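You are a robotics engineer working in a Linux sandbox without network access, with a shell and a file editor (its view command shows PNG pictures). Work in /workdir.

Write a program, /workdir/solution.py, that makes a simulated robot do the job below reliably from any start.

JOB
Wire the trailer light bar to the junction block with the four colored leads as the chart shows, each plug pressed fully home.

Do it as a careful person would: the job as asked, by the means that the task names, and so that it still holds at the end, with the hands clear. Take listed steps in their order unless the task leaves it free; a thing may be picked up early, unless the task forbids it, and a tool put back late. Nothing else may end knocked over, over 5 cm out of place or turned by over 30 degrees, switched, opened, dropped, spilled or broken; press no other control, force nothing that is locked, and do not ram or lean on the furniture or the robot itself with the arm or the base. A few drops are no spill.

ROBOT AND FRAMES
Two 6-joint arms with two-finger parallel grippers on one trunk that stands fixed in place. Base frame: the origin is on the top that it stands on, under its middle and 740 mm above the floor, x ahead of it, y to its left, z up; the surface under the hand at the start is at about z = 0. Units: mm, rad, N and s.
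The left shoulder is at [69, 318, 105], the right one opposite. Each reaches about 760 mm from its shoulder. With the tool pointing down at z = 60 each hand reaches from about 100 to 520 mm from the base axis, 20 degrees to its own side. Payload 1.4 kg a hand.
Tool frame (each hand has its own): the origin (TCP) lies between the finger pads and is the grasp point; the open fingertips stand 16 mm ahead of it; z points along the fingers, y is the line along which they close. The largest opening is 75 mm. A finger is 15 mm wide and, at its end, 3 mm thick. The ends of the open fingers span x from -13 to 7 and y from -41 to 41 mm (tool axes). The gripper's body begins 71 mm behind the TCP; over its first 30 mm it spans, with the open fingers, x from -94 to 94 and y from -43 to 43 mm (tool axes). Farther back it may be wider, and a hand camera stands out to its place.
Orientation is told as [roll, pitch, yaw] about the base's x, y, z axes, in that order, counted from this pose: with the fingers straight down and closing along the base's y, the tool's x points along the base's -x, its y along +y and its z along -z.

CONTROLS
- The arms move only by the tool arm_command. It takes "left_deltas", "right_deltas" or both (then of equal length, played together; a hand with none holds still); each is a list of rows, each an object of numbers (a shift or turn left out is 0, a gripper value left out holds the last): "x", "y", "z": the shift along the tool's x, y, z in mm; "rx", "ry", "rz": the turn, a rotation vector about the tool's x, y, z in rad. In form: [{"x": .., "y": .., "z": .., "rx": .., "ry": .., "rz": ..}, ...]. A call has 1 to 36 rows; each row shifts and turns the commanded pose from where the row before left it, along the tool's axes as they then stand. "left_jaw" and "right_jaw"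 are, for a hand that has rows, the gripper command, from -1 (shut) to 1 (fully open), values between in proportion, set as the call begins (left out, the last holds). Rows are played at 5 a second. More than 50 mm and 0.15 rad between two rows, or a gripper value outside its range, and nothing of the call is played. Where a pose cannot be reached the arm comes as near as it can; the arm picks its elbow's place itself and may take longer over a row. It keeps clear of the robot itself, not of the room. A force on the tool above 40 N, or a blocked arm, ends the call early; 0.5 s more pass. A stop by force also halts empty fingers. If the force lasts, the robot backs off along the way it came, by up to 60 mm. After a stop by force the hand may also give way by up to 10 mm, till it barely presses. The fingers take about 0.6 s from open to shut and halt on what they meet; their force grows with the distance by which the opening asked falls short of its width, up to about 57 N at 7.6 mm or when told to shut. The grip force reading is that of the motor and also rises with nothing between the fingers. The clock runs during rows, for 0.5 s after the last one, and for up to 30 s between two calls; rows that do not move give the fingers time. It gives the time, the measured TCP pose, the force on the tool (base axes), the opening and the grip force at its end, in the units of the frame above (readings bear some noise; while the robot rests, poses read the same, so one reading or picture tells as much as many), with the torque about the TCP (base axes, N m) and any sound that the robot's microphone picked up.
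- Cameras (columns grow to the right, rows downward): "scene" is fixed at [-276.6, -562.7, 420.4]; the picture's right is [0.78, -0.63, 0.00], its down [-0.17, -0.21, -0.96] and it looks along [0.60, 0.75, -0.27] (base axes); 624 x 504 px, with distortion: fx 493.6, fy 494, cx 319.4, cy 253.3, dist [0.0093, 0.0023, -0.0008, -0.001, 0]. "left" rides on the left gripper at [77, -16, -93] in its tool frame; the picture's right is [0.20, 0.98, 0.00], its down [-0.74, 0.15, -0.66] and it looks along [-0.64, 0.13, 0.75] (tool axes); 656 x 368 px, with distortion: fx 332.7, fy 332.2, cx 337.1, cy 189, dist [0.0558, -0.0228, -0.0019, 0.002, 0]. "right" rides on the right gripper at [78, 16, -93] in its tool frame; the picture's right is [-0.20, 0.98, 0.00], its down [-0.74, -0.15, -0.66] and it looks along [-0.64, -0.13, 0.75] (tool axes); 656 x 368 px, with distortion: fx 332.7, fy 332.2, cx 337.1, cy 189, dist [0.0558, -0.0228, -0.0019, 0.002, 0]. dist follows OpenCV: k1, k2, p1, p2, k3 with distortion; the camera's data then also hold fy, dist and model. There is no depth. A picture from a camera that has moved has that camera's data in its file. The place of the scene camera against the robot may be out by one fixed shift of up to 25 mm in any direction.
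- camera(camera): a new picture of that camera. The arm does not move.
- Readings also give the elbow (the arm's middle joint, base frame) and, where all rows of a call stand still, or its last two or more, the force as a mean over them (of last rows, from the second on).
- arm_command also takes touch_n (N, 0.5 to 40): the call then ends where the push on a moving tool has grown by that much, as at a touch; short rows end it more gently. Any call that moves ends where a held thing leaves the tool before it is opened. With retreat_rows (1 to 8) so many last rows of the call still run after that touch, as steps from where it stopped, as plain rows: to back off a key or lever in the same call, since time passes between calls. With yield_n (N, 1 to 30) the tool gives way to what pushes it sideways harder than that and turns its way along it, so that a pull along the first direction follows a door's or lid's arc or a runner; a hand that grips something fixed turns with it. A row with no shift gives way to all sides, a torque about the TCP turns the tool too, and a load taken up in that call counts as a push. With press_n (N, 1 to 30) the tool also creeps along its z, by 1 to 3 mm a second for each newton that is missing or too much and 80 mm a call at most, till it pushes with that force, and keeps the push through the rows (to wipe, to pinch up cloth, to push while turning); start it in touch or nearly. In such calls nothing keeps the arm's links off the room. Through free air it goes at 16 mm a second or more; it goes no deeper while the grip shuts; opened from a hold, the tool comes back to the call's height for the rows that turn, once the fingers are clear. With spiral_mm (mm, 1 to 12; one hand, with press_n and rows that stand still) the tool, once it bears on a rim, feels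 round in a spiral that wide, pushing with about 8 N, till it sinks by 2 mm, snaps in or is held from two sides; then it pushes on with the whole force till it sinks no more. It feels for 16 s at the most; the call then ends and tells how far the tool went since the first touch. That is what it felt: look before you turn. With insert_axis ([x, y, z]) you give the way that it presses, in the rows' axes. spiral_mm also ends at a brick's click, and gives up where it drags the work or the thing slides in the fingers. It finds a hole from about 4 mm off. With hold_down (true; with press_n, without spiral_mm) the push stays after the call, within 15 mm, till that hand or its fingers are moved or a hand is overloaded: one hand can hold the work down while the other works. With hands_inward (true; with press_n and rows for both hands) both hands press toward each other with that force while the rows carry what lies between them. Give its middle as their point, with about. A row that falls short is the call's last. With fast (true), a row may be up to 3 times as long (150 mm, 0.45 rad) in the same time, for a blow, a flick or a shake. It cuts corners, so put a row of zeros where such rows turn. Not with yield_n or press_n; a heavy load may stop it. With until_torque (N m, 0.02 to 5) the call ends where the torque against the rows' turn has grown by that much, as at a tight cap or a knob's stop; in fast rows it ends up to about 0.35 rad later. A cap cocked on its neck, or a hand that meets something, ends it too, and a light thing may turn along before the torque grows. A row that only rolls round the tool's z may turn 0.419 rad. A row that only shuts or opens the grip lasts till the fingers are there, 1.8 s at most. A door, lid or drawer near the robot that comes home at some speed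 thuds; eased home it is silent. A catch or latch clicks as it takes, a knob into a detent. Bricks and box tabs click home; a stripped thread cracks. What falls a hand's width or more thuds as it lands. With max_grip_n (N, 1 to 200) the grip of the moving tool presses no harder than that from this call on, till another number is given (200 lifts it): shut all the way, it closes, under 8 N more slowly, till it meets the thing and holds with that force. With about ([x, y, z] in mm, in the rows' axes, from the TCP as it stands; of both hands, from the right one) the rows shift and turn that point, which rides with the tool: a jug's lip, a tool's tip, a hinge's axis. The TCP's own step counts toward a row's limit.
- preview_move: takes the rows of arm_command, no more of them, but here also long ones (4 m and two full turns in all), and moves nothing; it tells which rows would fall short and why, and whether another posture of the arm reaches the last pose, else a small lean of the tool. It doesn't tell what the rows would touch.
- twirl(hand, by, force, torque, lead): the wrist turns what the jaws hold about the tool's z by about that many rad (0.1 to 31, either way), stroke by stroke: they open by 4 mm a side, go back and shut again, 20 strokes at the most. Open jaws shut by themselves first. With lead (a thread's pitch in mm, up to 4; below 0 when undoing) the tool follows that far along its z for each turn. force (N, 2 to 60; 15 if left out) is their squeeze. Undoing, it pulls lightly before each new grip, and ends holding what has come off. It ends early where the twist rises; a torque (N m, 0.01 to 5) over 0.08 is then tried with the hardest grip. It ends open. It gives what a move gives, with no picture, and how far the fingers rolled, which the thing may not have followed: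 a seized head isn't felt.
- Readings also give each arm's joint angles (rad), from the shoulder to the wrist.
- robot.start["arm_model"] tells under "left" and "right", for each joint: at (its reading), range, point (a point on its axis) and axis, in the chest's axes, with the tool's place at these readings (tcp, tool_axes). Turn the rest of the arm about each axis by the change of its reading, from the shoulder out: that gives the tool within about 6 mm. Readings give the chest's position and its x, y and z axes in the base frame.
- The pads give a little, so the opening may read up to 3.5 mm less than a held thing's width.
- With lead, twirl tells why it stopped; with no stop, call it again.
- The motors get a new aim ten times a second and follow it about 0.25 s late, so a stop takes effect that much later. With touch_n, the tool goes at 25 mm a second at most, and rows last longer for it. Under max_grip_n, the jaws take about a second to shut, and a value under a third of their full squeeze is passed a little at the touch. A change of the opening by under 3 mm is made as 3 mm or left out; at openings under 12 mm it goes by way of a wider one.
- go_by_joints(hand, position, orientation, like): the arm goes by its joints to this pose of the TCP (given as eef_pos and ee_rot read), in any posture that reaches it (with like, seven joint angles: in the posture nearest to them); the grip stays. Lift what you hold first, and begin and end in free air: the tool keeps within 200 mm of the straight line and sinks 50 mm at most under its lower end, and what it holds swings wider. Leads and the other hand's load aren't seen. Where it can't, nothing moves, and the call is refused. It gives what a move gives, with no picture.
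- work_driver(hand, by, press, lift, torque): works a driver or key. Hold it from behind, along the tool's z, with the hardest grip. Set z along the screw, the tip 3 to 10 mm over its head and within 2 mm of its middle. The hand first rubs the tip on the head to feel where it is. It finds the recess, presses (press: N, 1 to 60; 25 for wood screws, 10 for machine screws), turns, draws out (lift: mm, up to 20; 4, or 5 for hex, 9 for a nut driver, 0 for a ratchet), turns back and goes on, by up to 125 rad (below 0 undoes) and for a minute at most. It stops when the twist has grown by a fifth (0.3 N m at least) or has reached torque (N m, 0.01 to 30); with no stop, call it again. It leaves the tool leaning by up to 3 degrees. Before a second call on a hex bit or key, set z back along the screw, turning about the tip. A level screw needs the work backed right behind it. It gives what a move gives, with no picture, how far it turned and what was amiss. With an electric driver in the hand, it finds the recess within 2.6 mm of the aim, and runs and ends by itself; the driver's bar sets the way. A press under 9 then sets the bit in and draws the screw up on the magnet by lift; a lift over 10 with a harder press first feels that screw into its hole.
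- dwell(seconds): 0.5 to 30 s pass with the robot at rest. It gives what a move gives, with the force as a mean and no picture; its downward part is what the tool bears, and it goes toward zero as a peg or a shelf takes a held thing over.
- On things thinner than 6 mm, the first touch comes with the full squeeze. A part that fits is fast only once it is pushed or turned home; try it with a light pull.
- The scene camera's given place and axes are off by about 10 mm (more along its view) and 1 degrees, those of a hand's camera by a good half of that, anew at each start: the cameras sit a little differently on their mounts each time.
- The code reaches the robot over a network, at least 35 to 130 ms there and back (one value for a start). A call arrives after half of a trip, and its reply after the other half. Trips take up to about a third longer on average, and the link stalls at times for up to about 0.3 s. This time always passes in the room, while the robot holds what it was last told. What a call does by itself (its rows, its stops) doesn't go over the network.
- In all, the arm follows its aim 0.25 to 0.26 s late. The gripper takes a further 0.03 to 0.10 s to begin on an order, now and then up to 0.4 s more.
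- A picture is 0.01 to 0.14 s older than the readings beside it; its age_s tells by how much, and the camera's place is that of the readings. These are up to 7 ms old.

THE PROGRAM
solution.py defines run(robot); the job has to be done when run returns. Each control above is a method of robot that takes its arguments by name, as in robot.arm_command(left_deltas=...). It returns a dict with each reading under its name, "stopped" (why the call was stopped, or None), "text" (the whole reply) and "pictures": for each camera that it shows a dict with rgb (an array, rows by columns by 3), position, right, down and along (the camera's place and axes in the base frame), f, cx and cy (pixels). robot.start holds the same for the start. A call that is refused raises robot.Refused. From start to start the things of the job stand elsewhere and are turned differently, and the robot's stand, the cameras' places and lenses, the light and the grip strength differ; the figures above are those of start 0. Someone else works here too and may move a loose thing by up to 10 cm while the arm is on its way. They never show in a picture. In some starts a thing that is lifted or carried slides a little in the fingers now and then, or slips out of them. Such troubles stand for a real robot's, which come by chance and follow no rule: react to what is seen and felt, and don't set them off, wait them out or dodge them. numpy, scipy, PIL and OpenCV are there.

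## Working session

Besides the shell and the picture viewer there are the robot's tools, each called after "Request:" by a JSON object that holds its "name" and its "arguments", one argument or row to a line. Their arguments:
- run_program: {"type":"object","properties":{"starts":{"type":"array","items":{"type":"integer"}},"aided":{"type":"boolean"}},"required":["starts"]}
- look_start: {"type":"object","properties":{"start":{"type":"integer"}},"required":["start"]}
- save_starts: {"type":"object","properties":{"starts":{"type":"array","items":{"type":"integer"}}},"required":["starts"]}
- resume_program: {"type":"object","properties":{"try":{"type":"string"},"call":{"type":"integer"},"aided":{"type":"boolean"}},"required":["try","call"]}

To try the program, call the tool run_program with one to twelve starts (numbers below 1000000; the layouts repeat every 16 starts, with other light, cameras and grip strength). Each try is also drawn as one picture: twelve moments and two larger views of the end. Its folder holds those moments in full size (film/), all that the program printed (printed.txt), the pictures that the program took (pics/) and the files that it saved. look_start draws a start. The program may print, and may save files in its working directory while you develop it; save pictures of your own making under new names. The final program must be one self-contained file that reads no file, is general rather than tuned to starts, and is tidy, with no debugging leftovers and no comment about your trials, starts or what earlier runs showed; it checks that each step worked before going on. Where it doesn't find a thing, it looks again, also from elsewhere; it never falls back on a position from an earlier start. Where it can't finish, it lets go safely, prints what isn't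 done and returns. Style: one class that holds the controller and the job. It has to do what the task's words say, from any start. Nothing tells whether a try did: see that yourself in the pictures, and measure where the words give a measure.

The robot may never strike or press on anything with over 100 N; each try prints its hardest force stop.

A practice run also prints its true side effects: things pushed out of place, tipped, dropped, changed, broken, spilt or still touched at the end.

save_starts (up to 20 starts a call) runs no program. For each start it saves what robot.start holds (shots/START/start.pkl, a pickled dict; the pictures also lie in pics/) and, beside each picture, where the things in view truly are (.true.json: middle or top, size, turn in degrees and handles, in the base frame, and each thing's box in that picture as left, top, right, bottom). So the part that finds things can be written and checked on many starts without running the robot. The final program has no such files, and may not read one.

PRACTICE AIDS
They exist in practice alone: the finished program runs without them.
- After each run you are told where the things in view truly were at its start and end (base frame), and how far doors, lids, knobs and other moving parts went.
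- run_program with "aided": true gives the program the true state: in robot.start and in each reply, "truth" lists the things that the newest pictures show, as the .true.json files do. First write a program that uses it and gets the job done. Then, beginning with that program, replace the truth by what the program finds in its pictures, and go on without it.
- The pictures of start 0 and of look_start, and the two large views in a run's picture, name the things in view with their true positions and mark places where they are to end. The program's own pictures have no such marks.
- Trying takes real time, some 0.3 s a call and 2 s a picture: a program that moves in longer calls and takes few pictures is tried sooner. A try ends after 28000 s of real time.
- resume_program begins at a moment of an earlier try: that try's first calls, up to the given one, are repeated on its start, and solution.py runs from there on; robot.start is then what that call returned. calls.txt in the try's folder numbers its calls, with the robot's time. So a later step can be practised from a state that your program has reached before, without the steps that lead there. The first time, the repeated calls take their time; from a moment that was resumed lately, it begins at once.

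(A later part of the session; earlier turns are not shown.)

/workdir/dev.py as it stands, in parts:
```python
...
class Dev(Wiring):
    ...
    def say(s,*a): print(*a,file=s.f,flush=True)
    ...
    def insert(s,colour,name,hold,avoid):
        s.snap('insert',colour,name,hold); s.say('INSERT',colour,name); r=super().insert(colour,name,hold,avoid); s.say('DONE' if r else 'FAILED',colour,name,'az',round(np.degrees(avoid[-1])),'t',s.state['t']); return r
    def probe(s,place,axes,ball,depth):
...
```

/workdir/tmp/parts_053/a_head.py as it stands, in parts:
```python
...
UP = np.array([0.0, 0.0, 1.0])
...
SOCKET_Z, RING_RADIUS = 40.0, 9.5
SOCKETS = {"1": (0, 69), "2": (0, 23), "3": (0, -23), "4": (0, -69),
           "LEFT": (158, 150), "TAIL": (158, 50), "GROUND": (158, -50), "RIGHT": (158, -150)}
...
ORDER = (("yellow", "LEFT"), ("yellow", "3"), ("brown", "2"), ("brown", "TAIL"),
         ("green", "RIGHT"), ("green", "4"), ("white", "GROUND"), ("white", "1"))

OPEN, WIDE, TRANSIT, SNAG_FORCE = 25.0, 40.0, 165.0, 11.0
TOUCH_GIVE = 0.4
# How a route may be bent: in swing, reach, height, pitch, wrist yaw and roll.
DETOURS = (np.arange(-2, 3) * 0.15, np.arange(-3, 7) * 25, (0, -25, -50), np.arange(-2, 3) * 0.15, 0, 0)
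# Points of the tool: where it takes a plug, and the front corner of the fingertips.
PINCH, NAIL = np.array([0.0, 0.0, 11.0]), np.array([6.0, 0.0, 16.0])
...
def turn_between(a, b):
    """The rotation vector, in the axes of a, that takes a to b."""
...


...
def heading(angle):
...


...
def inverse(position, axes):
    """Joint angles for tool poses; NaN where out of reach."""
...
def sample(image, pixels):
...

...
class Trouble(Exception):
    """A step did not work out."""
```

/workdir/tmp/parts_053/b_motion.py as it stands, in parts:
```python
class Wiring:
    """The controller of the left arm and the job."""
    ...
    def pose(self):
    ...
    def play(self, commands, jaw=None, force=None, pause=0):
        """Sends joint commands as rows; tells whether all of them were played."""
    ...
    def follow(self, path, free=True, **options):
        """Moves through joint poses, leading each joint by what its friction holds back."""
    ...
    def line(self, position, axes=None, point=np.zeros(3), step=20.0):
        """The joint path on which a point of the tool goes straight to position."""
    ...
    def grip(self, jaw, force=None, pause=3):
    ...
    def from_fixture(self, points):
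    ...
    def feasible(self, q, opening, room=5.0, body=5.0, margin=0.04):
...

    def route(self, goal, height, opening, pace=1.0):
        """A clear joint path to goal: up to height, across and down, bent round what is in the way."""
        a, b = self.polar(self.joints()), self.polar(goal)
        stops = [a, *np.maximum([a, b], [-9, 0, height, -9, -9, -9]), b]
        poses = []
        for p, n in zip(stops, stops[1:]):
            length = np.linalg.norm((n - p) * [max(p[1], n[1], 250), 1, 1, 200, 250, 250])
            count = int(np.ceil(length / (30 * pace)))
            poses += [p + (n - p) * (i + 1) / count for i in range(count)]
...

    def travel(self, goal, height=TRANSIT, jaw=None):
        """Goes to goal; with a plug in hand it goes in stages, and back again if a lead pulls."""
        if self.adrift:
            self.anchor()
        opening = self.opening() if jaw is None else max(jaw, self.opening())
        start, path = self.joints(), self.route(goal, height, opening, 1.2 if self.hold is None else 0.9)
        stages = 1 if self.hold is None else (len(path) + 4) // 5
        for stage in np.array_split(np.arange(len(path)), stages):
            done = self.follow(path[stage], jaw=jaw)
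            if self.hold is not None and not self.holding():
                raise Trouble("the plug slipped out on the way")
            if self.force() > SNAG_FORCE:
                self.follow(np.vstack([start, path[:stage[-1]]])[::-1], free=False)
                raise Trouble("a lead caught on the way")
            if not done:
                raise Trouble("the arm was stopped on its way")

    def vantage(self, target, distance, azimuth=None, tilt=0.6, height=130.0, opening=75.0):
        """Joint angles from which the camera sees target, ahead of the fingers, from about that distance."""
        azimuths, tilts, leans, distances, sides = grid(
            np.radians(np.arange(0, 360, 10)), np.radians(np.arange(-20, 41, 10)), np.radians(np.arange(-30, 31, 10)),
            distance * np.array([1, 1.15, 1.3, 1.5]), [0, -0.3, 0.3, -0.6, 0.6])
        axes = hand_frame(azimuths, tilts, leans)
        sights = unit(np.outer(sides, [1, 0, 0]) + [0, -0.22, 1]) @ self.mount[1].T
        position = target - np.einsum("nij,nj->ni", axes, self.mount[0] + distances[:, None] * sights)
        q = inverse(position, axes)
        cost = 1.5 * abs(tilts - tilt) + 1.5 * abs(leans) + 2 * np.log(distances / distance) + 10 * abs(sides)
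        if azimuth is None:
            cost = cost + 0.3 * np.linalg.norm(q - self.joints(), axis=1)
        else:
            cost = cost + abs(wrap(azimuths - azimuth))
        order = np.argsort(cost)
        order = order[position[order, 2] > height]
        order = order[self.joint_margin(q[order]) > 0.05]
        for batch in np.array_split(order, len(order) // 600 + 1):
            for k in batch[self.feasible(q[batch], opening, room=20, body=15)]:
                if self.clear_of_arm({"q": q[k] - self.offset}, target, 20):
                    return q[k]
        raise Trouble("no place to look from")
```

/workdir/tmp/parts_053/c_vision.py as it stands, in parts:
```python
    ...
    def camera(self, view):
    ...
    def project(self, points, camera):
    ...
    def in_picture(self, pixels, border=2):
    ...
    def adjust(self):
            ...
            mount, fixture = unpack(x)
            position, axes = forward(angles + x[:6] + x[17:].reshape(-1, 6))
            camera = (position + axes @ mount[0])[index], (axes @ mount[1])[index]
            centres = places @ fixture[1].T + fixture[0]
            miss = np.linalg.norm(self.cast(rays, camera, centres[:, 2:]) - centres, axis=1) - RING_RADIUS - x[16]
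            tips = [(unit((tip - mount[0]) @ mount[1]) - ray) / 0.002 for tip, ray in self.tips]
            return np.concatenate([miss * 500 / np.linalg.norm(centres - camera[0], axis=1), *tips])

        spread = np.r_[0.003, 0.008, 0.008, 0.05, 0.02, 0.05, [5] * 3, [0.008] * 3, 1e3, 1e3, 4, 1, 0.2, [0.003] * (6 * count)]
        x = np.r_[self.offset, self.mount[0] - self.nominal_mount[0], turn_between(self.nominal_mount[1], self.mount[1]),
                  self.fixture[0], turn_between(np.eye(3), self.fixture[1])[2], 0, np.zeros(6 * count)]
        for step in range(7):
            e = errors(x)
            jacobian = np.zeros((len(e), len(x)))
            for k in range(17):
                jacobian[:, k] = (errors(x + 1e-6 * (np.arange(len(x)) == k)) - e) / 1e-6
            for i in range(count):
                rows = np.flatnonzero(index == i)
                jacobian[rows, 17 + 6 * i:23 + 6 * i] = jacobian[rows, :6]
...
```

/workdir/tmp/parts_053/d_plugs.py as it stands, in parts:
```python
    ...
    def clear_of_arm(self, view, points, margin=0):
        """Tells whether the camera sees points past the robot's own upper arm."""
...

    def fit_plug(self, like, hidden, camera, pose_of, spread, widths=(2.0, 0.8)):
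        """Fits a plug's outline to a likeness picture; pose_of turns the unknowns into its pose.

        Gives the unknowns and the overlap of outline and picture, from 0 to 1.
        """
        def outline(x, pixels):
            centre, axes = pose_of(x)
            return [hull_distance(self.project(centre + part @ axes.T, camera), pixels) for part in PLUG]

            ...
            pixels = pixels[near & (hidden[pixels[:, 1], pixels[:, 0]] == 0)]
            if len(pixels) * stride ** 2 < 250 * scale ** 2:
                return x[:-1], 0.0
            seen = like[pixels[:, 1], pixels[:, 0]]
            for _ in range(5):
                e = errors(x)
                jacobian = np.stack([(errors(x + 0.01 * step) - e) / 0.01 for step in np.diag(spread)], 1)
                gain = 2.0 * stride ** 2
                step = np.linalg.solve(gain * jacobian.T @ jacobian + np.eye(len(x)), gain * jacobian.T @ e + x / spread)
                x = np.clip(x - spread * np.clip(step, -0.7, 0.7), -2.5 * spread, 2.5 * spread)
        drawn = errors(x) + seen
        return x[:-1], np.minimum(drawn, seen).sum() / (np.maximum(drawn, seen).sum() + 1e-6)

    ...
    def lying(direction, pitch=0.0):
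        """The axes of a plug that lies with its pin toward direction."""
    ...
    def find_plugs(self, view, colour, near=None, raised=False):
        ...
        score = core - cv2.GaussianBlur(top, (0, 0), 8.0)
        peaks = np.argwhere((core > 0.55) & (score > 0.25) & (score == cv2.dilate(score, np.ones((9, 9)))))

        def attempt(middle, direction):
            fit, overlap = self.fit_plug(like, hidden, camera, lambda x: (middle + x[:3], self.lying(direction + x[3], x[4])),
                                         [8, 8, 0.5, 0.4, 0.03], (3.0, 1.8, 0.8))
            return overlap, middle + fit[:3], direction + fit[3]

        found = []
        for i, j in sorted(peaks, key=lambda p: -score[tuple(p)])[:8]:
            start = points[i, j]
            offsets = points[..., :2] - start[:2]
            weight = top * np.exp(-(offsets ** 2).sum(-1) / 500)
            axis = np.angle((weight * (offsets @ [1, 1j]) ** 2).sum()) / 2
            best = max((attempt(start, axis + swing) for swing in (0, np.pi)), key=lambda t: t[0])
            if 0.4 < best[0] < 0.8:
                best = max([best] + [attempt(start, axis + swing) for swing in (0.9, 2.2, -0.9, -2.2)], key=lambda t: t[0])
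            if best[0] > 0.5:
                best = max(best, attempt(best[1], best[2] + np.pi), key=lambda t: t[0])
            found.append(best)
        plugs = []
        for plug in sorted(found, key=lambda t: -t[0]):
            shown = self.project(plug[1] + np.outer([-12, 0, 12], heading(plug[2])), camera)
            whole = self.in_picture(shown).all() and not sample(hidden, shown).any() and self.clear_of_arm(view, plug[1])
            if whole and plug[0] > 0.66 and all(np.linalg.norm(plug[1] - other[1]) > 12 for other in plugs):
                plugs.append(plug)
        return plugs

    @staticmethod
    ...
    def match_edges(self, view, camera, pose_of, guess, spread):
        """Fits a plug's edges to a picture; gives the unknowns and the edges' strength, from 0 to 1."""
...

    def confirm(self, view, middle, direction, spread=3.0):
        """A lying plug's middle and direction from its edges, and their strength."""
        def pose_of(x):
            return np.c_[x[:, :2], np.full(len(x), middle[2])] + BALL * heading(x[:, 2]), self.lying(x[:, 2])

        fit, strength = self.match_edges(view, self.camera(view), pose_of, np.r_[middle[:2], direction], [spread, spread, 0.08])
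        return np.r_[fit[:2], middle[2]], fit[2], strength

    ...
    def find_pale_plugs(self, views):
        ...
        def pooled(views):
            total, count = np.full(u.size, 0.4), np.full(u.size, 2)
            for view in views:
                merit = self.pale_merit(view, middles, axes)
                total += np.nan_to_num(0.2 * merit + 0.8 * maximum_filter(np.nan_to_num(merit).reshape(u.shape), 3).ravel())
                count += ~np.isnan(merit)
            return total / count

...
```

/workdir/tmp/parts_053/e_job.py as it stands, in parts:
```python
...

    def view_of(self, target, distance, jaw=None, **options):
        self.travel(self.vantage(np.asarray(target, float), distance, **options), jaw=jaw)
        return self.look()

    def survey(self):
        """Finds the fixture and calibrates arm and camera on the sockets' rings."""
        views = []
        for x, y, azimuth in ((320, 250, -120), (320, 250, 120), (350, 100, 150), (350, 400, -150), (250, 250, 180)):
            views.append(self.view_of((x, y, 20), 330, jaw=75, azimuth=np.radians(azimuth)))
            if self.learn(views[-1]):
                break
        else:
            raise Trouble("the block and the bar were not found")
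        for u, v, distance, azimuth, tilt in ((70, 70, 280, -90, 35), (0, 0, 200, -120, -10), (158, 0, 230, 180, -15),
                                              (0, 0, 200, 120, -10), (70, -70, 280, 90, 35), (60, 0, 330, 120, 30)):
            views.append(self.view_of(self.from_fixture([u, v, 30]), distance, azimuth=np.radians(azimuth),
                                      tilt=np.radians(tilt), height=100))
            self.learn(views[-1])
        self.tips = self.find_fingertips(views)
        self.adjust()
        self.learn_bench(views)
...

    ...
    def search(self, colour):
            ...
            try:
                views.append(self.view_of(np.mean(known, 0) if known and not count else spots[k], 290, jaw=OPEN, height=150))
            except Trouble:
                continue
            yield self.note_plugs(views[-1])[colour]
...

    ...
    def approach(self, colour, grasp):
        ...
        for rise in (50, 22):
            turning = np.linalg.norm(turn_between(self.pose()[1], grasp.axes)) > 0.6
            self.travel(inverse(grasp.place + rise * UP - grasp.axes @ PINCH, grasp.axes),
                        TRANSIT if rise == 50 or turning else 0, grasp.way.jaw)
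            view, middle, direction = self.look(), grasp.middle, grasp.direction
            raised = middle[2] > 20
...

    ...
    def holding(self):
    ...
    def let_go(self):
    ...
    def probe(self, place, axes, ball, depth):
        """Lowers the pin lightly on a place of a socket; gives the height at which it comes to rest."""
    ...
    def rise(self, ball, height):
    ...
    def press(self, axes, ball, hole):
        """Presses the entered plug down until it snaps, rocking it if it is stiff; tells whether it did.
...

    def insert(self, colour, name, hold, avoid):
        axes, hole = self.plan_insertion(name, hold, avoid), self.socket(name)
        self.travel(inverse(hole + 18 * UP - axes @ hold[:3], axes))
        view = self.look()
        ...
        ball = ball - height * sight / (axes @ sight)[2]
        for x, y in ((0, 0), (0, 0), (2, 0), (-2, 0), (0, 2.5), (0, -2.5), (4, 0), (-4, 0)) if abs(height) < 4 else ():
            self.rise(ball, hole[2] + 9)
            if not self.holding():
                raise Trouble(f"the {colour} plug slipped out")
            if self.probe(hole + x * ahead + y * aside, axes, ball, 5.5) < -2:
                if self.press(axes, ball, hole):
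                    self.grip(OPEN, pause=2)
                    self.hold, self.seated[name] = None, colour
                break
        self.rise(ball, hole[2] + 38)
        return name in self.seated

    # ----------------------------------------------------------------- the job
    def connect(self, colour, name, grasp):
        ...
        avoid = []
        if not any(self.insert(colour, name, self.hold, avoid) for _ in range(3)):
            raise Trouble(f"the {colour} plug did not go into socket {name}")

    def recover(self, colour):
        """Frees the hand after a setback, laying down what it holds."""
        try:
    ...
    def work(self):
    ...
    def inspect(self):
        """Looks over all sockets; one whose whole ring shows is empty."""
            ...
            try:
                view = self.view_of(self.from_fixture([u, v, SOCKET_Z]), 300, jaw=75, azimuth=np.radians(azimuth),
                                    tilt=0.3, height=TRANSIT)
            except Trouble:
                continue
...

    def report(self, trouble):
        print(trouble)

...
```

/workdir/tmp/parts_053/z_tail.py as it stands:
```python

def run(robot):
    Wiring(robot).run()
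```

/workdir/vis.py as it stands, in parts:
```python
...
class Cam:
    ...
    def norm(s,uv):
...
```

```bash
cd /workdir && python - <<'EOF'
def sub(p,a,b):
    s=open(p).read(); assert s.count(a)==1,(p,a,s.count(a)); open(p,'w').write(s.replace(a,b))
A,B,C,D,E=('parts/'+n for n in('a_head.py','b_motion.py','c_vision.py','d_plugs.py','e_job.py'))
sub(A,'''OPEN, WIDE, TRANSIT, SNAG_FORCE = 25.0, 40.0, 165.0, 11.0
TOUCH_GIVE = 0.4
''','''# Openings of the fingers, heights at which the hand travels, and the joint angles at which it ends, clear of the work.
OPEN, WIDE, FULL = 25.0, 40.0, 75.0
TRANSIT, OVERHEAD = 165.0, 225.0
PARK = np.array([-1.1, 0.15, 1.2, 1.45, 1.57, 0.0])
SNAG_FORCE, TOUCH_GIVE = 11.0, 0.4
''')
sub(B,'def travel(self, goal, height=TRANSIT, jaw=None):','def travel(self, goal, height=TRANSIT, jaw=None, pace=1.2):')
sub(B,'1.2 if self.hold is None else 0.9)','pace if self.hold is None else 0.9)')
sub(B,'def route(self, goal, height, opening, pace=1.0):','def route(self, goal, height, opening, pace):')
sub(B,'''    def vantage(self, target, distance, azimuth=None, tilt=0.6, height=130.0, opening=75.0):''','''    def vantage(self, target, distance, azimuth=None, tilt=0.6, height=130.0):''')
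sub(B,'self.feasible(q[batch], opening, room=20, body=15)','self.feasible(q[batch], FULL, room=20, body=15)')
sub(E,'''    def view_of(self, target, distance, jaw=None, **options):
        self.travel(self.vantage(np.asarray(target, float), distance, **options), jaw=jaw)
''','''    def view_of(self, target, distance, jaw=None, transit=TRANSIT, **options):
        self.travel(self.vantage(np.asarray(target, float), distance, **options), transit, jaw)
''')
sub(E,'330, jaw=75, azimuth','330, FULL, azimuth')
sub(E,'''            try:
                views.append(self.view_of(np.mean(known, 0) if known and not count else spots[k], 290, jaw=OPEN, height=150))
''','''            target = np.mean(known, 0) if known and not count else spots[k]
            try:
                views.append(self.view_of(target, 290, OPEN, height=150))
''')
sub(E,'''            turning = np.linalg.norm(turn_between(self.pose()[1], grasp.axes)) > 0.6
            self.travel(inverse(grasp.place + rise * UP - grasp.axes @ PINCH, grasp.axes),
                        TRANSIT if rise == 50 or turning else 0, grasp.way.jaw)
''','''            goal = inverse(grasp.place + rise * UP - grasp.axes @ PINCH, grasp.axes)
            if rise == 50 or np.linalg.norm(turn_between(self.pose()[1], grasp.axes)) > 0.6:
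                self.travel(inverse(grasp.place + 50 * UP - grasp.axes @ PINCH, grasp.axes), jaw=grasp.way.jaw)
            if rise < 50:
                self.travel(goal, 0, grasp.way.jaw, pace=0.25)
''')
sub(E,'''            goal = inverse(grasp.place + rise * UP - grasp.axes @ PINCH, grasp.axes)
''','''            above, low = inverse(grasp.place + np.outer([50, rise], UP) - grasp.axes @ PINCH, np.stack([grasp.axes] * 2))
''')
sub(E,'self.travel(inverse(grasp.place + 50 * UP - grasp.axes @ PINCH, grasp.axes), jaw=grasp.way.jaw)','self.travel(above, jaw=grasp.way.jaw)')
sub(E,'self.travel(goal, 0, grasp.way.jaw, pace=0.25)','self.travel(low, 0, grasp.way.jaw, pace=0.25)')
sub(E,'''            above, low = inverse(grasp.place + np.outer([50, rise], UP) - grasp.axes @ PINCH, np.stack([grasp.axes] * 2))
''','''            above, low = (inverse(grasp.place + z * UP - grasp.axes @ PINCH, grasp.axes) for z in (50, rise))
''')
sub(E,'''    def insert(self, colour, name, hold, avoid):
''','''    def insert(self, colour, name, hold, avoid):
        """Feels for the socket's top, then for its hole, and presses the plug in; tells whether the pin entered."""
''')
sub(E,'''        for x, y in ((0, 0), (0, 0), (2, 0), (-2, 0), (0, 2.5), (0, -2.5), (4, 0), (-4, 0)) if abs(height) < 4 else ():
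            self.rise(ball, hole[2] + 9)
            if not self.holding():
                raise Trouble(f"the {colour} plug slipped out")
            if self.probe(hole + x * ahead + y * aside, axes, ball, 5.5) < -2:
                if self.press(axes, ball, hole):
                    self.grip(OPEN, pause=2)
                    self.hold, self.seated[name] = None, colour
                break
        self.rise(ball, hole[2] + 38)
        return name in self.seated
''','''        entered = False
        for x, y in FEELERS if abs(height) < 4 else ():
            self.rise(ball, hole[2] + 9)
            if not self.holding():
                raise Trouble(f"the {colour} plug slipped out")
            entered = self.probe(hole + x * ahead + y * aside, axes, ball, 5.5) < -2
            if entered:
                break
        if entered and self.press(axes, ball, hole):
            self.grip(OPEN, pause=2)
            self.hold, self.seated[name] = None, colour
        self.rise(ball, hole[2] + 38)
        return entered
''')
sub(A,'''# Points of the tool:''','''# Where the pin feels for a hole, from the socket's middle.
FEELERS = ((0, 0), (0, 0), (2, 0), (-2, 0), (0, 2.5), (0, -2.5), (4, 0), (-4, 0))
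# Points of the tool:''')
sub(E,'''        if not any(self.insert(colour, name, self.hold, avoid) for _ in range(3)):
            raise Trouble(f"the {colour} plug did not go into socket {name}")
''','''        if not any(self.insert(colour, name, self.hold, avoid) for _ in range(3)):
            raise Trouble(f"the {colour} plug did not find socket {name}")
        if name not in self.seated:
            raise Trouble(f"the {colour} plug did not snap into socket {name}")
''')
sub(E,'''                view = self.view_of(self.from_fixture([u, v, SOCKET_Z]), 300, jaw=75, azimuth=np.radians(azimuth),
                                    tilt=0.3, height=TRANSIT)
''','''                view = self.view_of(self.from_fixture([u, v, SOCKET_Z]), 320, transit=OVERHEAD,
                                    azimuth=np.radians(azimuth), tilt=0.3, height=OVERHEAD - 25)
''')
s=open(E).read(); s=s[:s.index('    def report(self, trouble):')]+'''    def withdraw(self):
        """Opens the hand and parks it above and beside the work."""
        self.let_go()
        for _ in range(3):
            try:
                return self.travel(PARK + self.offset, OVERHEAD)
            except Trouble as trouble:
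                self.report(trouble)

    def report(self, trouble):
        print(trouble)

    def run(self):
        try:
            self.survey()
            for _ in range(3):
                self.work()
                self.inspect()
                if len(self.seated) == len(SOCKETS):
                    break
        except (Trouble, self.robot.Refused) as trouble:
            self.report(trouble)
        self.withdraw()
        for colour, name in ORDER:
            if name not in self.seated:
                print(f"Not done: the {colour} plug is not in socket {name}.")
'''
open(E,'w').write(s)
open('parts/z_tail.py','w').write('\n\ndef run(robot):\n    Wiring(robot).run()\n')
sub(C,'''        spread = np.r_[0.003, 0.008, 0.008, 0.05, 0.02, 0.05, [5] * 3, [0.008] * 3, 1e3, 1e3, 4, 1, 0.2, [0.003] * (6 * count)]
        x = np.r_[self.offset, self.mount[0] - self.nominal_mount[0], turn_between(self.nominal_mount[1], self.mount[1]),
''','''        # Unknowns: joint zeros, mount shift and turn, fixture place and turn, ring size, each view's joint play.
        spread = np.r_[0.003, 0.008, 0.008, 0.05, 0.02, 0.05, [5] * 3, [0.008] * 3,
                       1e3, 1e3, 4, 1, 0.2, [0.003] * (6 * count)]
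        x = np.r_[self.offset, self.mount[0] - self.nominal_mount[0],
                  turn_between(self.nominal_mount[1], self.mount[1]),
''')
sub(D,'''                step = np.linalg.solve(gain * jacobian.T @ jacobian + np.eye(len(x)), gain * jacobian.T @ e + x / spread)
''','''                normal = gain * jacobian.T @ jacobian + np.eye(len(x))
                step = np.linalg.solve(normal, gain * jacobian.T @ e + x / spread)
''')
sub(D,'''            fit, overlap = self.fit_plug(like, hidden, camera, lambda x: (middle + x[:3], self.lying(direction + x[3], x[4])),
                                         [8, 8, 0.5, 0.4, 0.03], (3.0, 1.8, 0.8))
''','''            fit, overlap = self.fit_plug(like, hidden, camera,
                                         lambda x: (middle + x[:3], self.lying(direction + x[3], x[4])),
                                         [8, 8, 0.5, 0.4, 0.03], (3.0, 1.8, 0.8))
''')
sub(D,'def fit_plug(self, like, hidden, camera, pose_of, spread, widths=(2.0, 0.8)):','def fit_plug(self, like, hidden, camera, pose_of, spread, widths):')
sub(D,'''            best = max((attempt(start, axis + swing) for swing in (0, np.pi)), key=lambda t: t[0])
            if 0.4 < best[0] < 0.8:
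                best = max([best] + [attempt(start, axis + swing) for swing in (0.9, 2.2, -0.9, -2.2)], key=lambda t: t[0])
            if best[0] > 0.5:
                best = max(best, attempt(best[1], best[2] + np.pi), key=lambda t: t[0])
            found.append(best)
        plugs = []
        for plug in sorted(found, key=lambda t: -t[0]):
            shown = self.project(plug[1] + np.outer([-12, 0, 12], heading(plug[2])), camera)
            whole = self.in_picture(shown).all() and not sample(hidden, shown).any() and self.clear_of_arm(view, plug[1])
            if whole and plug[0] > 0.66 and all(np.linalg.norm(plug[1] - other[1]) > 12 for other in plugs):
                plugs.append(plug)
        return plugs
''','''            best = best_of(attempt(start, axis + swing) for swing in (0, np.pi))
            if 0.4 < best[0] < 0.8:
                best = best_of([best] + [attempt(start, axis + swing) for swing in (0.9, 2.2, -0.9, -2.2)])
            if best[0] > 0.5:
                best = best_of([best, attempt(best[1], best[2] + np.pi)])
            found.append(best)
        plugs = []
        for overlap, middle, direction in sorted(found, key=lambda fit: -fit[0]):
            ends = self.project(middle + np.outer([-12, 0, 12], heading(direction)), camera)
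            whole = self.in_picture(ends).all() and not sample(hidden, ends).any() and self.clear_of_arm(view, middle)
            if whole and overlap > 0.66 and all(np.linalg.norm(middle - other[1]) > 12 for other in plugs):
                plugs.append((overlap, middle, direction))
        return plugs
''')
sub(D,'''        found = []
        for i, j in''','''        def best_of(fits):
            return max(fits, key=lambda fit: fit[0])

        found = []
        for i, j in''')
sub(D,'''        fit, strength = self.match_edges(view, self.camera(view), pose_of, np.r_[middle[:2], direction], [spread, spread, 0.08])
''','''        fit, strength = self.match_edges(view, self.camera(view), pose_of, np.r_[middle[:2], direction], [3, 3, 0.08])
''')
sub(D,'def confirm(self, view, middle, direction, spread=3.0):','def confirm(self, view, middle, direction):')
sub(D,'''                total += np.nan_to_num(0.2 * merit + 0.8 * maximum_filter(np.nan_to_num(merit).reshape(u.shape), 3).ravel())
''','''                nearby = maximum_filter(np.nan_to_num(merit).reshape(u.shape), 3).ravel()
                total += np.nan_to_num(0.2 * merit + 0.8 * nearby)
''')
s=open('dev.py').read()
s=s.replace("s.say('DONE' if r else 'FAILED'","s.say('DONE' if name in s.seated else 'FAILED'"); open('dev.py','w').write(s)
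EOF
sh build.sh; awk 'length>120{print FILENAME": "FNR": "length}' parts/*.py; python - <<'EOF'
import re,ast
s=open('/workdir/sol.py').read(); t=ast.parse(s)
names=[n.id for x in t.body if isinstance(x,ast.Assign) for g in x.targets for n in ast.walk(g) if isinstance(n,ast.Name)]
names+=[x.name for x in ast.walk(t) if isinstance(x,ast.FunctionDef)]
names+=[x.attr for x in ast.walk(t) if isinstance(x,ast.Attribute) and isinstance(x.ctx,ast.Store)]
print([n for n in set(names) if len(re.findall(r'\b'+n+r'\b',s))<2], len(s.split('\n')))
EOF
sed -n '/def approach/,/return grasp/p' parts/e_job.py
```

```text
['__init__'] 1434
    def approach(self, colour, grasp):
        """Comes down over a lying plug, looking at it twice on the way; gives the grasp as it then stands."""
        for rise in (50, 22):
            above, low = (inverse(grasp.place + z * UP - grasp.axes @ PINCH, grasp.axes) for z in (50, rise))
            if rise == 50 or np.linalg.norm(turn_between(self.pose()[1], grasp.axes)) > 0.6:
                self.travel(above, jaw=grasp.way.jaw)
            if rise < 50:
                self.travel(low, 0, grasp.way.jaw, pace=0.25)
            view, middle, direction = self.look(), grasp.middle, grasp.direction
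            raised = middle[2] > 20
            if rise == 50 and not raised:
                self.note_plugs(view, middle)
            plugs = self.find_plugs(view, colour, near=middle, raised=raised)
            plugs = [(place, way) for overlap, place, way in plugs if np.linalg.norm(place - middle) < 20
                     and (overlap > 0.8 or abs(wrap(way - direction)) < 0.5)]
            if plugs:
                middle, direction = min(plugs, key=lambda plug: np.linalg.norm(plug[0] - grasp.middle))
            else:
                *seen, strength = self.confirm(view, middle, direction)
                if strength > (0.43 if raised else 0.33):
                    middle, direction = seen
                elif rise == 50 and not self.tries_at(middle):
                    raise Trouble(f"the {colour} plug is not where it was")
            renewed = (self.best_grasp if rise == 50 else self.plan_grasp)(middle, direction, grasp.way)
            if renewed is None and not self.tries_at(grasp.middle):
                raise Trouble(f"the {colour} plug is out of reach")
            grasp = renewed or grasp
        return grasp
```

```bash
cd /workdir && python - <<'EOF'
def sub(p,a,b):
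    s=open(p).read(); assert s.count(a)==1,(p,a,s.count(a)); open(p,'w').write(s.replace(a,b))
A,B,C,D,E=('parts/'+n for n in('a_head.py','b_motion.py','c_vision.py','d_plugs.py','e_job.py'))
sub(B,'def travel(self, goal, height=TRANSIT, jaw=None, pace=1.2):','def travel(self, goal, height=TRANSIT, jaw=None):')
sub(B,'pace if self.hold is None else 0.9)','1.2 if self.hold is None else 0.9)')
sub(E,'''            above, low = (inverse(grasp.place + z * UP - grasp.axes @ PINCH, grasp.axes) for z in (50, rise))
            if rise == 50 or np.linalg.norm(turn_between(self.pose()[1], grasp.axes)) > 0.6:
                self.travel(above, jaw=grasp.way.jaw)
            if rise < 50:
                self.travel(low, 0, grasp.way.jaw, pace=0.25)
''','''            turning = np.linalg.norm(turn_between(self.pose()[1], grasp.axes)) > 0.6
            self.travel(inverse(grasp.place + 50 * UP - grasp.axes @ PINCH, grasp.axes),
                        TRANSIT if rise == 50 or turning else 0, grasp.way.jaw)
            if rise < 50 and not self.follow(self.line(grasp.place + rise * UP, grasp.axes, PINCH, step=8)):
                raise Trouble(f"the hand was stopped above the {colour} plug")
''')
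EOF
sh build.sh; cp stub.py solution.py; python -c "import solution"
```

```text
(no output)
```

Request:
{"name": "run_program", "arguments": {
  "starts": [50,62,73,59,60,77,78,64,65,72,74,79],
  "aided": true
}}

```text
start 50: the program ran to its end; ended at 652 s after 410 calls; force stops 0; side effects: none; picture: runs/054_start50/film.png
truly, at the start (base frame, mm): white lamp lead middle [119.0, -33.0, 3.0]; white bullet plug middle [174.0, 88.0, 7.0], turned 128.0 degrees; white bullet plug middle [209.0, 65.0, 7.0], turned -3.0 degrees; brown lamp lead middle [144.0, 520.0, 3.0]; brown bullet plug middle [172.0, 390.0, 7.0], turned 172.0 degrees; brown bullet plug middle [211.0, 406.0, 7.0], turned 63.0 degrees; yellow lamp lead middle [307.0, 572.0, 3.0]; yellow bullet plug middle [275.0, 446.0, 7.0], turned 90.0 degrees; yellow bullet plug middle [316.0, 438.0, 7.0], turned 94.0 degrees; green lamp lead middle [305.0, -40.0, 3.0]; green bullet plug middle [261.0, 85.0, 7.0], turned 172.0 degrees; green bullet plug middle [302.0, 93.0, 7.0], turned 42.0 degrees
truly, at the end (base frame, mm): white lamp lead middle [336.0, 226.0, 129.0]; white bullet plug middle [416.0, 220.0, 54.0], turned -55.0 degrees; white bullet plug middle [258.0, 339.0, 54.0], turned -35.0 degrees; brown lamp lead middle [370.0, 346.0, 78.0]; brown bullet plug middle [258.0, 293.0, 54.0], turned -134.0 degrees; brown bullet plug middle [416.0, 320.0, 54.0], turned -40.0 degrees; yellow lamp lead middle [301.0, 386.0, 60.0]; yellow bullet plug middle [258.0, 248.0, 55.0], turned -140.0 degrees; yellow bullet plug middle [416.0, 420.0, 54.0], turned -104.0 degrees; green lamp lead middle [317.0, 147.0, 156.0]; green bullet plug middle [258.0, 201.0, 54.0],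 turned -65.0 degrees; green bullet plug middle [416.0, 120.0, 54.0], turned -71.0 degrees

start 62: the program ran to its end; ended at 663 s after 406 calls; force stops 1, the hardest at 40 N; side effects: none; picture: runs/054_start62/film.png
truly, at the start (base frame, mm): white lamp lead middle [131.0, -27.0, 3.0]; white bullet plug middle [128.0, 105.0, 7.0], turned 154.0 degrees; white bullet plug middle [170.0, 100.0, 7.0], turned 23.0 degrees; brown lamp lead middle [80.0, 524.0, 3.0]; brown bullet plug middle [174.0, 430.0, 7.0], turned 79.0 degrees; yellow lamp lead middle [255.0, 521.0, 3.0]; yellow bullet plug middle [259.0, 389.0, 7.0], turned 138.0 degrees; yellow bullet plug middle [301.0, 397.0, 7.0], turned 165.0 degrees; green lamp lead middle [298.0, -58.0, 3.0]; green bullet plug middle [230.0, 56.0, 7.0], turned -176.0 degrees; green bullet plug middle [269.0, 71.0, 7.0], turned 53.0 degrees; light bar chart middle [592.0, 188.0, 133.0], turned -91.0 degrees
truly, at the end (base frame, mm): white lamp lead middle [369.0, 253.0, 121.0]; white bullet plug middle [416.0, 170.0, 54.0], turned -55.0 degrees; white bullet plug middle [258.0, 289.0, 54.0], turned 135.0 degrees; brown lamp lead middle [364.0, 295.0, 67.0]; brown bullet plug middle [258.0, 243.0, 54.0], turned -174.0 degrees; brown bullet plug middle [416.0, 270.0, 54.0], turned -29.0 degrees; yellow lamp lead middle [306.0, 333.0, 60.0]; yellow bullet plug middle [258.0, 197.0, 54.0], turned -139.0 degrees; yellow bullet plug middle [416.0, 370.0, 54.0], turned -108.0 degrees; green lamp lead middle [323.0, 37.0, 64.0]; green bullet plug middle [258.0, 151.0, 54.0], turned -64.0 degrees; green bullet plug middle [416.0, 70.0, 54.0], turned -70.0 degrees

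start 73: the program ran to its end; ended at 725 s after 426 calls; force stops 0; side effects: none; picture: runs/054_start73/film.png
truly, at the start (base frame, mm): white lamp lead middle [168.0, -25.0, 5.0]; white bullet plug middle [95.0, 92.0, 7.0], turned -163.0 degrees; brown lamp lead middle [224.0, 547.0, 3.0]; brown bullet plug middle [186.0, 417.0, 7.0], turned 73.0 degrees; brown bullet plug middle [214.0, 420.0, 7.0], turned -138.0 degrees; yellow lamp lead middle [271.0, 528.0, 3.0]; yellow bullet plug middle [290.0, 391.0, 7.0], turned -173.0 degrees; yellow bullet plug middle [327.0, 416.0, 7.0], turned -169.0 degrees; green lamp lead middle [193.0, -48.0, 3.0]; green bullet plug middle [218.0, 86.0, 7.0], turned 130.0 degrees; green bullet plug middle [259.0, 64.0, 7.0], turned -162.0 degrees; light bar chart middle [586.0, 347.0, 133.0], turned -92.0 degrees
truly, at the end (base frame, mm): white lamp lead middle [322.0, 172.0, 91.0]; white bullet plug middle [416.0, 170.0, 54.0], turned 124.0 degrees; white bullet plug middle [258.0, 289.0, 54.0], turned -45.0 degrees; brown lamp lead middle [344.0, 306.0, 61.0]; brown bullet plug middle [258.0, 243.0, 54.0], turned 96.0 degrees; brown bullet plug middle [416.0, 270.0, 54.0], turned -125.0 degrees; yellow lamp lead middle [311.0, 326.0, 57.0]; yellow bullet plug middle [258.0, 197.0, 54.0], turned -150.0 degrees; yellow bullet plug middle [416.0, 370.0, 54.0], turned -104.0 degrees; green lamp lead middle [317.0, 86.0, 87.0]; green bullet plug middle [416.0, 70.0, 54.0], turned -66.0 degrees; green bullet plug middle [258.0, 151.0, 54.0], turned -155.0 degrees

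start 59: the program ran to its end; ended at 621 s after 381 calls; force stops 1, the hardest at 40 N; side effects: none; picture: runs/054_start59/film.png
truly, at the start (base frame, mm): white lamp lead middle [133.0, -25.0, 3.0]; white bullet plug middle [142.0, 107.0, 7.0], turned 149.0 degrees; white bullet plug middle [183.0, 98.0, 7.0], turned 18.0 degrees; brown lamp lead middle [167.0, 485.0, 3.0]; brown bullet plug middle [158.0, 352.0, 7.0], turned 40.0 degrees; yellow lamp lead middle [245.0, 547.0, 3.0]; yellow bullet plug middle [258.0, 414.0, 7.0], turned 71.0 degrees; yellow bullet plug middle [298.0, 426.0, 7.0], turned -168.0 degrees; green lamp lead middle [311.0, -58.0, 3.0]; green bullet plug middle [295.0, 58.0, 7.0], turned 173.0 degrees; green bullet plug middle [333.0, 75.0, 7.0], turned 31.0 degrees
truly, at the end (base frame, mm): white lamp lead middle [325.0, 209.0, 85.0]; white bullet plug middle [416.0, 220.0, 54.0], turned -56.0 degrees; white bullet plug middle [258.0, 339.0, 54.0], turned -120.0 degrees; brown lamp lead middle [362.0, 350.0, 68.0]; brown bullet plug middle [258.0, 293.0, 54.0], turned -130.0 degrees; brown bullet plug middle [416.0, 320.0, 54.0], turned -30.0 degrees; yellow lamp lead middle [308.0, 385.0, 63.0]; yellow bullet plug middle [258.0, 247.0, 54.0], turned -140.0 degrees; yellow bullet plug middle [416.0, 420.0, 54.0], turned -109.0 degrees; green lamp lead middle [310.0, 143.0, 76.0]; green bullet plug middle [416.0, 120.0, 54.0], turned -70.0 degrees; green bullet plug middle [258.0, 201.0, 54.0], turned -65.0 degrees

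start 60: the program ran to its end; ended at 743 s after 443 calls; force stops 0; side effects: none; picture: runs/054_start60/film.png
truly, at the start (base frame, mm): white lamp lead middle [188.0, 25.0, 3.0]; white bullet plug middle [125.0, 141.0, 7.0], turned -179.0 degrees; white bullet plug middle [165.0, 155.0, 7.0], turned 50.0 degrees; brown lamp lead middle [207.0, 509.0, 3.0]; brown bullet plug middle [174.0, 380.0, 7.0], turned 19.0 degrees; yellow lamp lead middle [293.0, 541.0, 3.0]; yellow bullet plug middle [275.0, 410.0, 7.0], turned 128.0 degrees; yellow bullet plug middle [317.0, 411.0, 7.0], turned 155.0 degrees; green lamp lead middle [304.0, -65.0, 3.0]; green bullet plug middle [285.0, 64.0, 7.0], turned 115.0 degrees; green bullet plug middle [327.0, 68.0, 7.0], turned 73.0 degrees
truly, at the end (base frame, mm): white lamp lead middle [352.0, 208.0, 89.0]; white bullet plug middle [416.0, 220.0, 54.0], turned -55.0 degrees; white bullet plug middle [258.0, 339.0, 54.0], turned 155.0 degrees; brown lamp lead middle [364.0, 288.0, 63.0]; brown bullet plug middle [258.0, 293.0, 54.0], turned -134.0 degrees; brown bullet plug middle [416.0, 320.0, 54.0], turned -125.0 degrees; yellow lamp lead middle [300.0, 377.0, 89.0]; yellow bullet plug middle [258.0, 247.0, 54.0], turned -149.0 degrees; yellow bullet plug middle [416.0, 420.0, 54.0], turned -108.0 degrees; green lamp lead middle [340.0, 109.0, 79.0]; green bullet plug middle [258.0, 201.0, 54.0], turned -64.0 degrees; green bullet plug middle [416.0, 120.0, 54.0], turned -75.0 degrees

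start 77: the program ran to its end; ended at 930 s after 564 calls; force stops 0; side effects: none; picture: runs/054_start77/film.png
truly, at the start (base frame, mm): white lamp lead middle [150.0, -72.0, 3.0]; white bullet plug middle [182.0, 56.0, 7.0], turned 139.0 degrees; white bullet plug middle [221.0, 40.0, 7.0], turned 8.0 degrees; brown lamp lead middle [161.0, 597.0, 3.0]; brown bullet plug middle [169.0, 465.0, 7.0], turned 163.0 degrees; brown bullet plug middle [210.0, 474.0, 7.0], turned 55.0 degrees; yellow lamp lead middle [308.0, 584.0, 3.0]; yellow bullet plug middle [290.0, 458.0, 7.0], turned 85.0 degrees; yellow bullet plug middle [332.0, 451.0, 7.0], turned 130.0 degrees; green lamp lead middle [321.0, -13.0, 3.0]; green bullet plug middle [297.0, 106.0, 7.0], turned 160.0 degrees; green bullet plug middle [336.0, 122.0, 7.0], turned 59.0 degrees
truly, at the end (base frame, mm): white lamp lead middle [313.0, 229.0, 97.0]; white bullet plug middle [416.0, 220.0, 54.0], turned -56.0 degrees; white bullet plug middle [258.0, 339.0, 54.0], turned -29.0 degrees; brown lamp lead middle [368.0, 348.0, 74.0]; brown bullet plug middle [258.0, 293.0, 54.0], turned -134.0 degrees; brown bullet plug middle [416.0, 320.0, 54.0], turned -35.0 degrees; yellow lamp lead middle [313.0, 384.0, 58.0]; yellow bullet plug middle [258.0, 247.0, 54.0], turned -139.0 degrees; yellow bullet plug middle [416.0, 420.0, 55.0], turned -148.0 degrees; green lamp lead middle [302.0, 121.0, 43.0]; green bullet plug middle [415.0, 120.0, 55.0], turned -72.0 degrees; green bullet plug middle [258.0, 201.0, 54.0], turned -64.0 degrees

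start 78: the program ran to its end; ended at 642 s after 389 calls; force stops 0; side effects: none; picture: runs/054_start78/film.png
truly, at the start (base frame, mm): white lamp lead middle [131.0, -27.0, 3.0]; white bullet plug middle [170.0, 100.0, 7.0], turned 23.0 degrees; brown lamp lead middle [80.0, 524.0, 3.0]; brown bullet plug middle [140.0, 406.0, 7.0], turned -173.0 degrees; brown bullet plug middle [174.0, 430.0, 7.0], turned 79.0 degrees; yellow lamp lead middle [255.0, 521.0, 3.0]; yellow bullet plug middle [259.0, 389.0, 7.0], turned 138.0 degrees; yellow bullet plug middle [301.0, 397.0, 7.0], turned 165.0 degrees; green lamp lead middle [298.0, -58.0, 3.0]; green bullet plug middle [230.0, 56.0, 7.0], turned -176.0 degrees; green bullet plug middle [269.0, 71.0, 7.0], turned 53.0 degrees; light bar chart middle [592.0, 188.0, 133.0], turned -91.0 degrees
truly, at the end (base frame, mm): white lamp lead middle [312.0, 173.0, 108.0]; white bullet plug middle [416.0, 170.0, 54.0], turned -55.0 degrees; white bullet plug middle [258.0, 289.0, 54.0], turned -135.0 degrees; brown lamp lead middle [370.0, 295.0, 78.0]; brown bullet plug middle [258.0, 243.0, 54.0], turned -153.0 degrees; brown bullet plug middle [416.0, 270.0, 54.0], turned -29.0 degrees; yellow lamp lead middle [307.0, 334.0, 60.0]; yellow bullet plug middle [258.0, 197.0, 54.0], turned -134.0 degrees; yellow bullet plug middle [416.0, 370.0, 54.0], turned -103.0 degrees; green lamp lead middle [321.0, 36.0, 68.0]; green bullet plug middle [258.0, 151.0, 54.0], turned -64.0 degrees

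start 64: the program ran to its end; ended at 640 s after 392 calls; force stops 0; side effects: none; picture: runs/054_start64/film.png
truly, at the start (base frame, mm): white lamp lead middle [232.0, 11.0, 3.0]; white bullet plug middle [145.0, 112.0, 7.0], turned -167.0 degrees; white bullet plug middle [181.0, 134.0, 7.0], turned 55.0 degrees; brown lamp lead middle [98.0, 521.0, 3.0]; yellow lamp lead middle [272.0, 593.0, 3.0]; yellow bullet plug middle [257.0, 461.0, 7.0], turned 129.0 degrees; yellow bullet plug middle [298.0, 463.0, 7.0], turned 156.0 degrees; green lamp lead middle [304.0, 3.0, 6.0]; green bullet plug middle [256.0, 124.0, 7.0], turned -158.0 degrees; green bullet plug middle [297.0, 134.0, 7.0], turned 143.0 degrees
truly, at the end (base frame, mm): white lamp lead middle [353.0, 208.0, 89.0]; white bullet plug middle [416.0, 220.0, 54.0], turned -50.0 degrees; white bullet plug middle [258.0, 339.0, 54.0], turned -125.0 degrees; brown lamp lead middle [375.0, 357.0, 83.0]; brown bullet plug middle [416.0, 320.0, 54.0], turned -129.0 degrees; brown bullet plug middle [258.0, 293.0, 54.0], turned -134.0 degrees; yellow lamp lead middle [313.0, 383.0, 61.0]; yellow bullet plug middle [258.0, 247.0, 54.0], turned -149.0 degrees; yellow bullet plug middle [416.0, 420.0, 54.0], turned -113.0 degrees; green lamp lead middle [343.0, 112.0, 88.0]; green bullet plug middle [258.0, 201.0, 54.0], turned -69.0 degrees; green bullet plug middle [416.0, 120.0, 54.0], turned -66.0 degrees

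start 65: the program ran to its end; ended at 1098 s after 631 calls; force stops 1, the hardest at 40 N; side effects: none; picture: runs/054_start65/film.png
truly, at the start (base frame, mm): white lamp lead middle [191.0, -41.0, 4.0]; white bullet plug middle [145.0, 84.0, 7.0], turned 14.0 degrees; white bullet plug middle [187.0, 91.0, 7.0], turned 18.0 degrees; brown lamp lead middle [132.0, 559.0, 3.0]; brown bullet plug middle [186.0, 438.0, 7.0], turned -176.0 degrees; brown bullet plug middle [221.0, 461.0, 7.0], turned 75.0 degrees; yellow lamp lead middle [287.0, 560.0, 3.0]; yellow bullet plug middle [264.0, 429.0, 7.0], turned 126.0 degrees; yellow bullet plug middle [306.0, 429.0, 7.0], turned 152.0 degrees; green lamp lead middle [258.0, -29.0, 3.0]; green bullet plug middle [270.0, 103.0, 7.0], turned 140.0 degrees; green bullet plug middle [311.0, 92.0, 7.0], turned -7.0 degrees
truly, at the end (base frame, mm): white lamp lead middle [351.0, 217.0, 75.0]; white bullet plug middle [416.0, 220.0, 55.0], turned -57.0 degrees; white bullet plug middle [258.0, 339.0, 54.0], turned -122.0 degrees; brown lamp lead middle [331.0, 324.0, 69.0]; brown bullet plug middle [258.0, 293.0, 54.0], turned -134.0 degrees; brown bullet plug middle [416.0, 320.0, 54.0], turned -131.0 degrees; yellow lamp lead middle [308.0, 367.0, 71.0]; yellow bullet plug middle [258.0, 247.0, 54.0], turned -140.0 degrees; yellow bullet plug middle [416.0, 420.0, 54.0], turned -108.0 degrees; green lamp lead middle [327.0, 140.0, 46.0]; green bullet plug middle [258.0, 201.0, 54.0], turned -64.0 degrees; green bullet plug middle [417.0, 120.0, 55.0], turned -72.0 degrees

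start 72: the program ran to its end; ended at 654 s after 403 calls; force stops 0; side effects: none; picture: runs/054_start72/film.png
truly, at the start (base frame, mm): white lamp lead middle [188.0, 39.0, 4.0]; white bullet plug middle [115.0, 152.0, 7.0], turned 55.0 degrees; white bullet plug middle [155.0, 165.0, 7.0], turned 42.0 degrees; brown lamp lead middle [226.0, 568.0, 3.0]; brown bullet plug middle [171.0, 448.0, 7.0], turned 135.0 degrees; brown bullet plug middle [211.0, 436.0, 7.0], turned 27.0 degrees; yellow lamp lead middle [321.0, 575.0, 3.0]; yellow bullet plug middle [268.0, 461.0, 7.0], turned 53.0 degrees; yellow bullet plug middle [305.0, 440.0, 7.0], turned 96.0 degrees; green lamp lead middle [255.0, 24.0, 3.0]; green bullet plug middle [292.0, 152.0, 7.0], turned 40.0 degrees; green bullet plug middle [329.0, 134.0, 7.0], turned 144.0 degrees
truly, at the end (base frame, mm): white lamp lead middle [331.0, 214.0, 116.0]; white bullet plug middle [416.0, 220.0, 54.0], turned -56.0 degrees; white bullet plug middle [258.0, 339.0, 54.0], turned -120.0 degrees; brown lamp lead middle [370.0, 347.0, 78.0]; brown bullet plug middle [258.0, 293.0, 54.0], turned -134.0 degrees; brown bullet plug middle [416.0, 320.0, 54.0], turned -35.0 degrees; yellow lamp lead middle [300.0, 383.0, 64.0]; yellow bullet plug middle [258.0, 247.0, 54.0], turned -140.0 degrees; yellow bullet plug middle [416.0, 420.0, 54.0], turned -109.0 degrees; green lamp lead middle [317.0, 161.0, 130.0]; green bullet plug middle [258.0, 201.0, 54.0], turned -65.0 degrees; green bullet plug middle [416.0, 120.0, 54.0], turned -66.0 degrees

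start 74: the program ran to its end; ended at 660 s after 400 calls; force stops 0; side effects: none; picture: runs/054_start74/film.png
truly, at the start (base frame, mm): white lamp lead middle [71.0, -76.0, 3.0]; brown lamp lead middle [196.0, 535.0, 3.0]; brown bullet plug middle [151.0, 410.0, 7.0], turned 140.0 degrees; brown bullet plug middle [192.0, 402.0, 7.0], turned 32.0 degrees; yellow lamp lead middle [325.0, 502.0, 3.0]; yellow bullet plug middle [297.0, 393.0, 7.0], turned -15.0 degrees; yellow bullet plug middle [331.0, 369.0, 7.0], turned 120.0 degrees; green lamp lead middle [311.0, -78.0, 3.0]; green bullet plug middle [284.0, 52.0, 7.0], turned 165.0 degrees; green bullet plug middle [326.0, 54.0, 7.0], turned 34.0 degrees; light bar chart middle [554.0, 221.0, 133.0], turned -89.0 degrees
truly, at the end (base frame, mm): white lamp lead middle [321.0, 161.0, 109.0]; white bullet plug middle [416.0, 170.0, 54.0], turned -66.0 degrees; white bullet plug middle [258.0, 289.0, 54.0], turned -135.0 degrees; brown lamp lead middle [372.0, 292.0, 78.0]; brown bullet plug middle [258.0, 243.0, 54.0], turned -135.0 degrees; brown bullet plug middle [416.0, 270.0, 54.0], turned -30.0 degrees; yellow lamp lead middle [318.0, 323.0, 74.0]; yellow bullet plug middle [416.0, 370.0, 54.0], turned -105.0 degrees; yellow bullet plug middle [258.0, 197.0, 54.0], turned -140.0 degrees; green lamp lead middle [309.0, 106.0, 111.0]; green bullet plug middle [258.0, 151.0, 54.0], turned -65.0 degrees; green bullet plug middle [416.0, 70.0, 54.0], turned -66.0 degrees

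start 79: the program ran to its end; ended at 673 s after 409 calls; force stops 0; side effects: none; picture: runs/054_start79/film.png
truly, at the start (base frame, mm): white lamp lead middle [174.0, 0.0, 3.0]; white bullet plug middle [86.0, 99.0, 7.0], turned -165.0 degrees; white bullet plug middle [121.0, 122.0, 7.0], turned 64.0 degrees; brown lamp lead middle [116.0, 546.0, 3.0]; brown bullet plug middle [65.0, 424.0, 7.0], turned 137.0 degrees; brown bullet plug middle [106.0, 414.0, 7.0], turned 29.0 degrees; yellow lamp lead middle [330.0, 602.0, 3.0]; yellow bullet plug middle [252.0, 495.0, 7.0], turned 100.0 degrees; yellow bullet plug middle [289.0, 476.0, 7.0], turned 127.0 degrees; green lamp lead middle [301.0, -68.0, 3.0]
truly, at the end (base frame, mm): white lamp lead middle [352.0, 208.0, 92.0]; white bullet plug middle [416.0, 220.0, 54.0], turned -51.0 degrees; white bullet plug middle [258.0, 339.0, 54.0], turned 150.0 degrees; brown lamp lead middle [372.0, 347.0, 73.0]; brown bullet plug middle [258.0, 293.0, 54.0], turned -130.0 degrees; brown bullet plug middle [416.0, 320.0, 54.0], turned -40.0 degrees; yellow lamp lead middle [316.0, 383.0, 57.0]; yellow bullet plug middle [258.0, 247.0, 54.0], turned -150.0 degrees; yellow bullet plug middle [416.0, 420.0, 54.0], turned -109.0 degrees; green lamp lead middle [327.0, 156.0, 105.0]; green bullet plug middle [416.0, 120.0, 54.0], turned -67.0 degrees; green bullet plug middle [258.0, 201.0, 54.0], turned -155.0 degrees
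```

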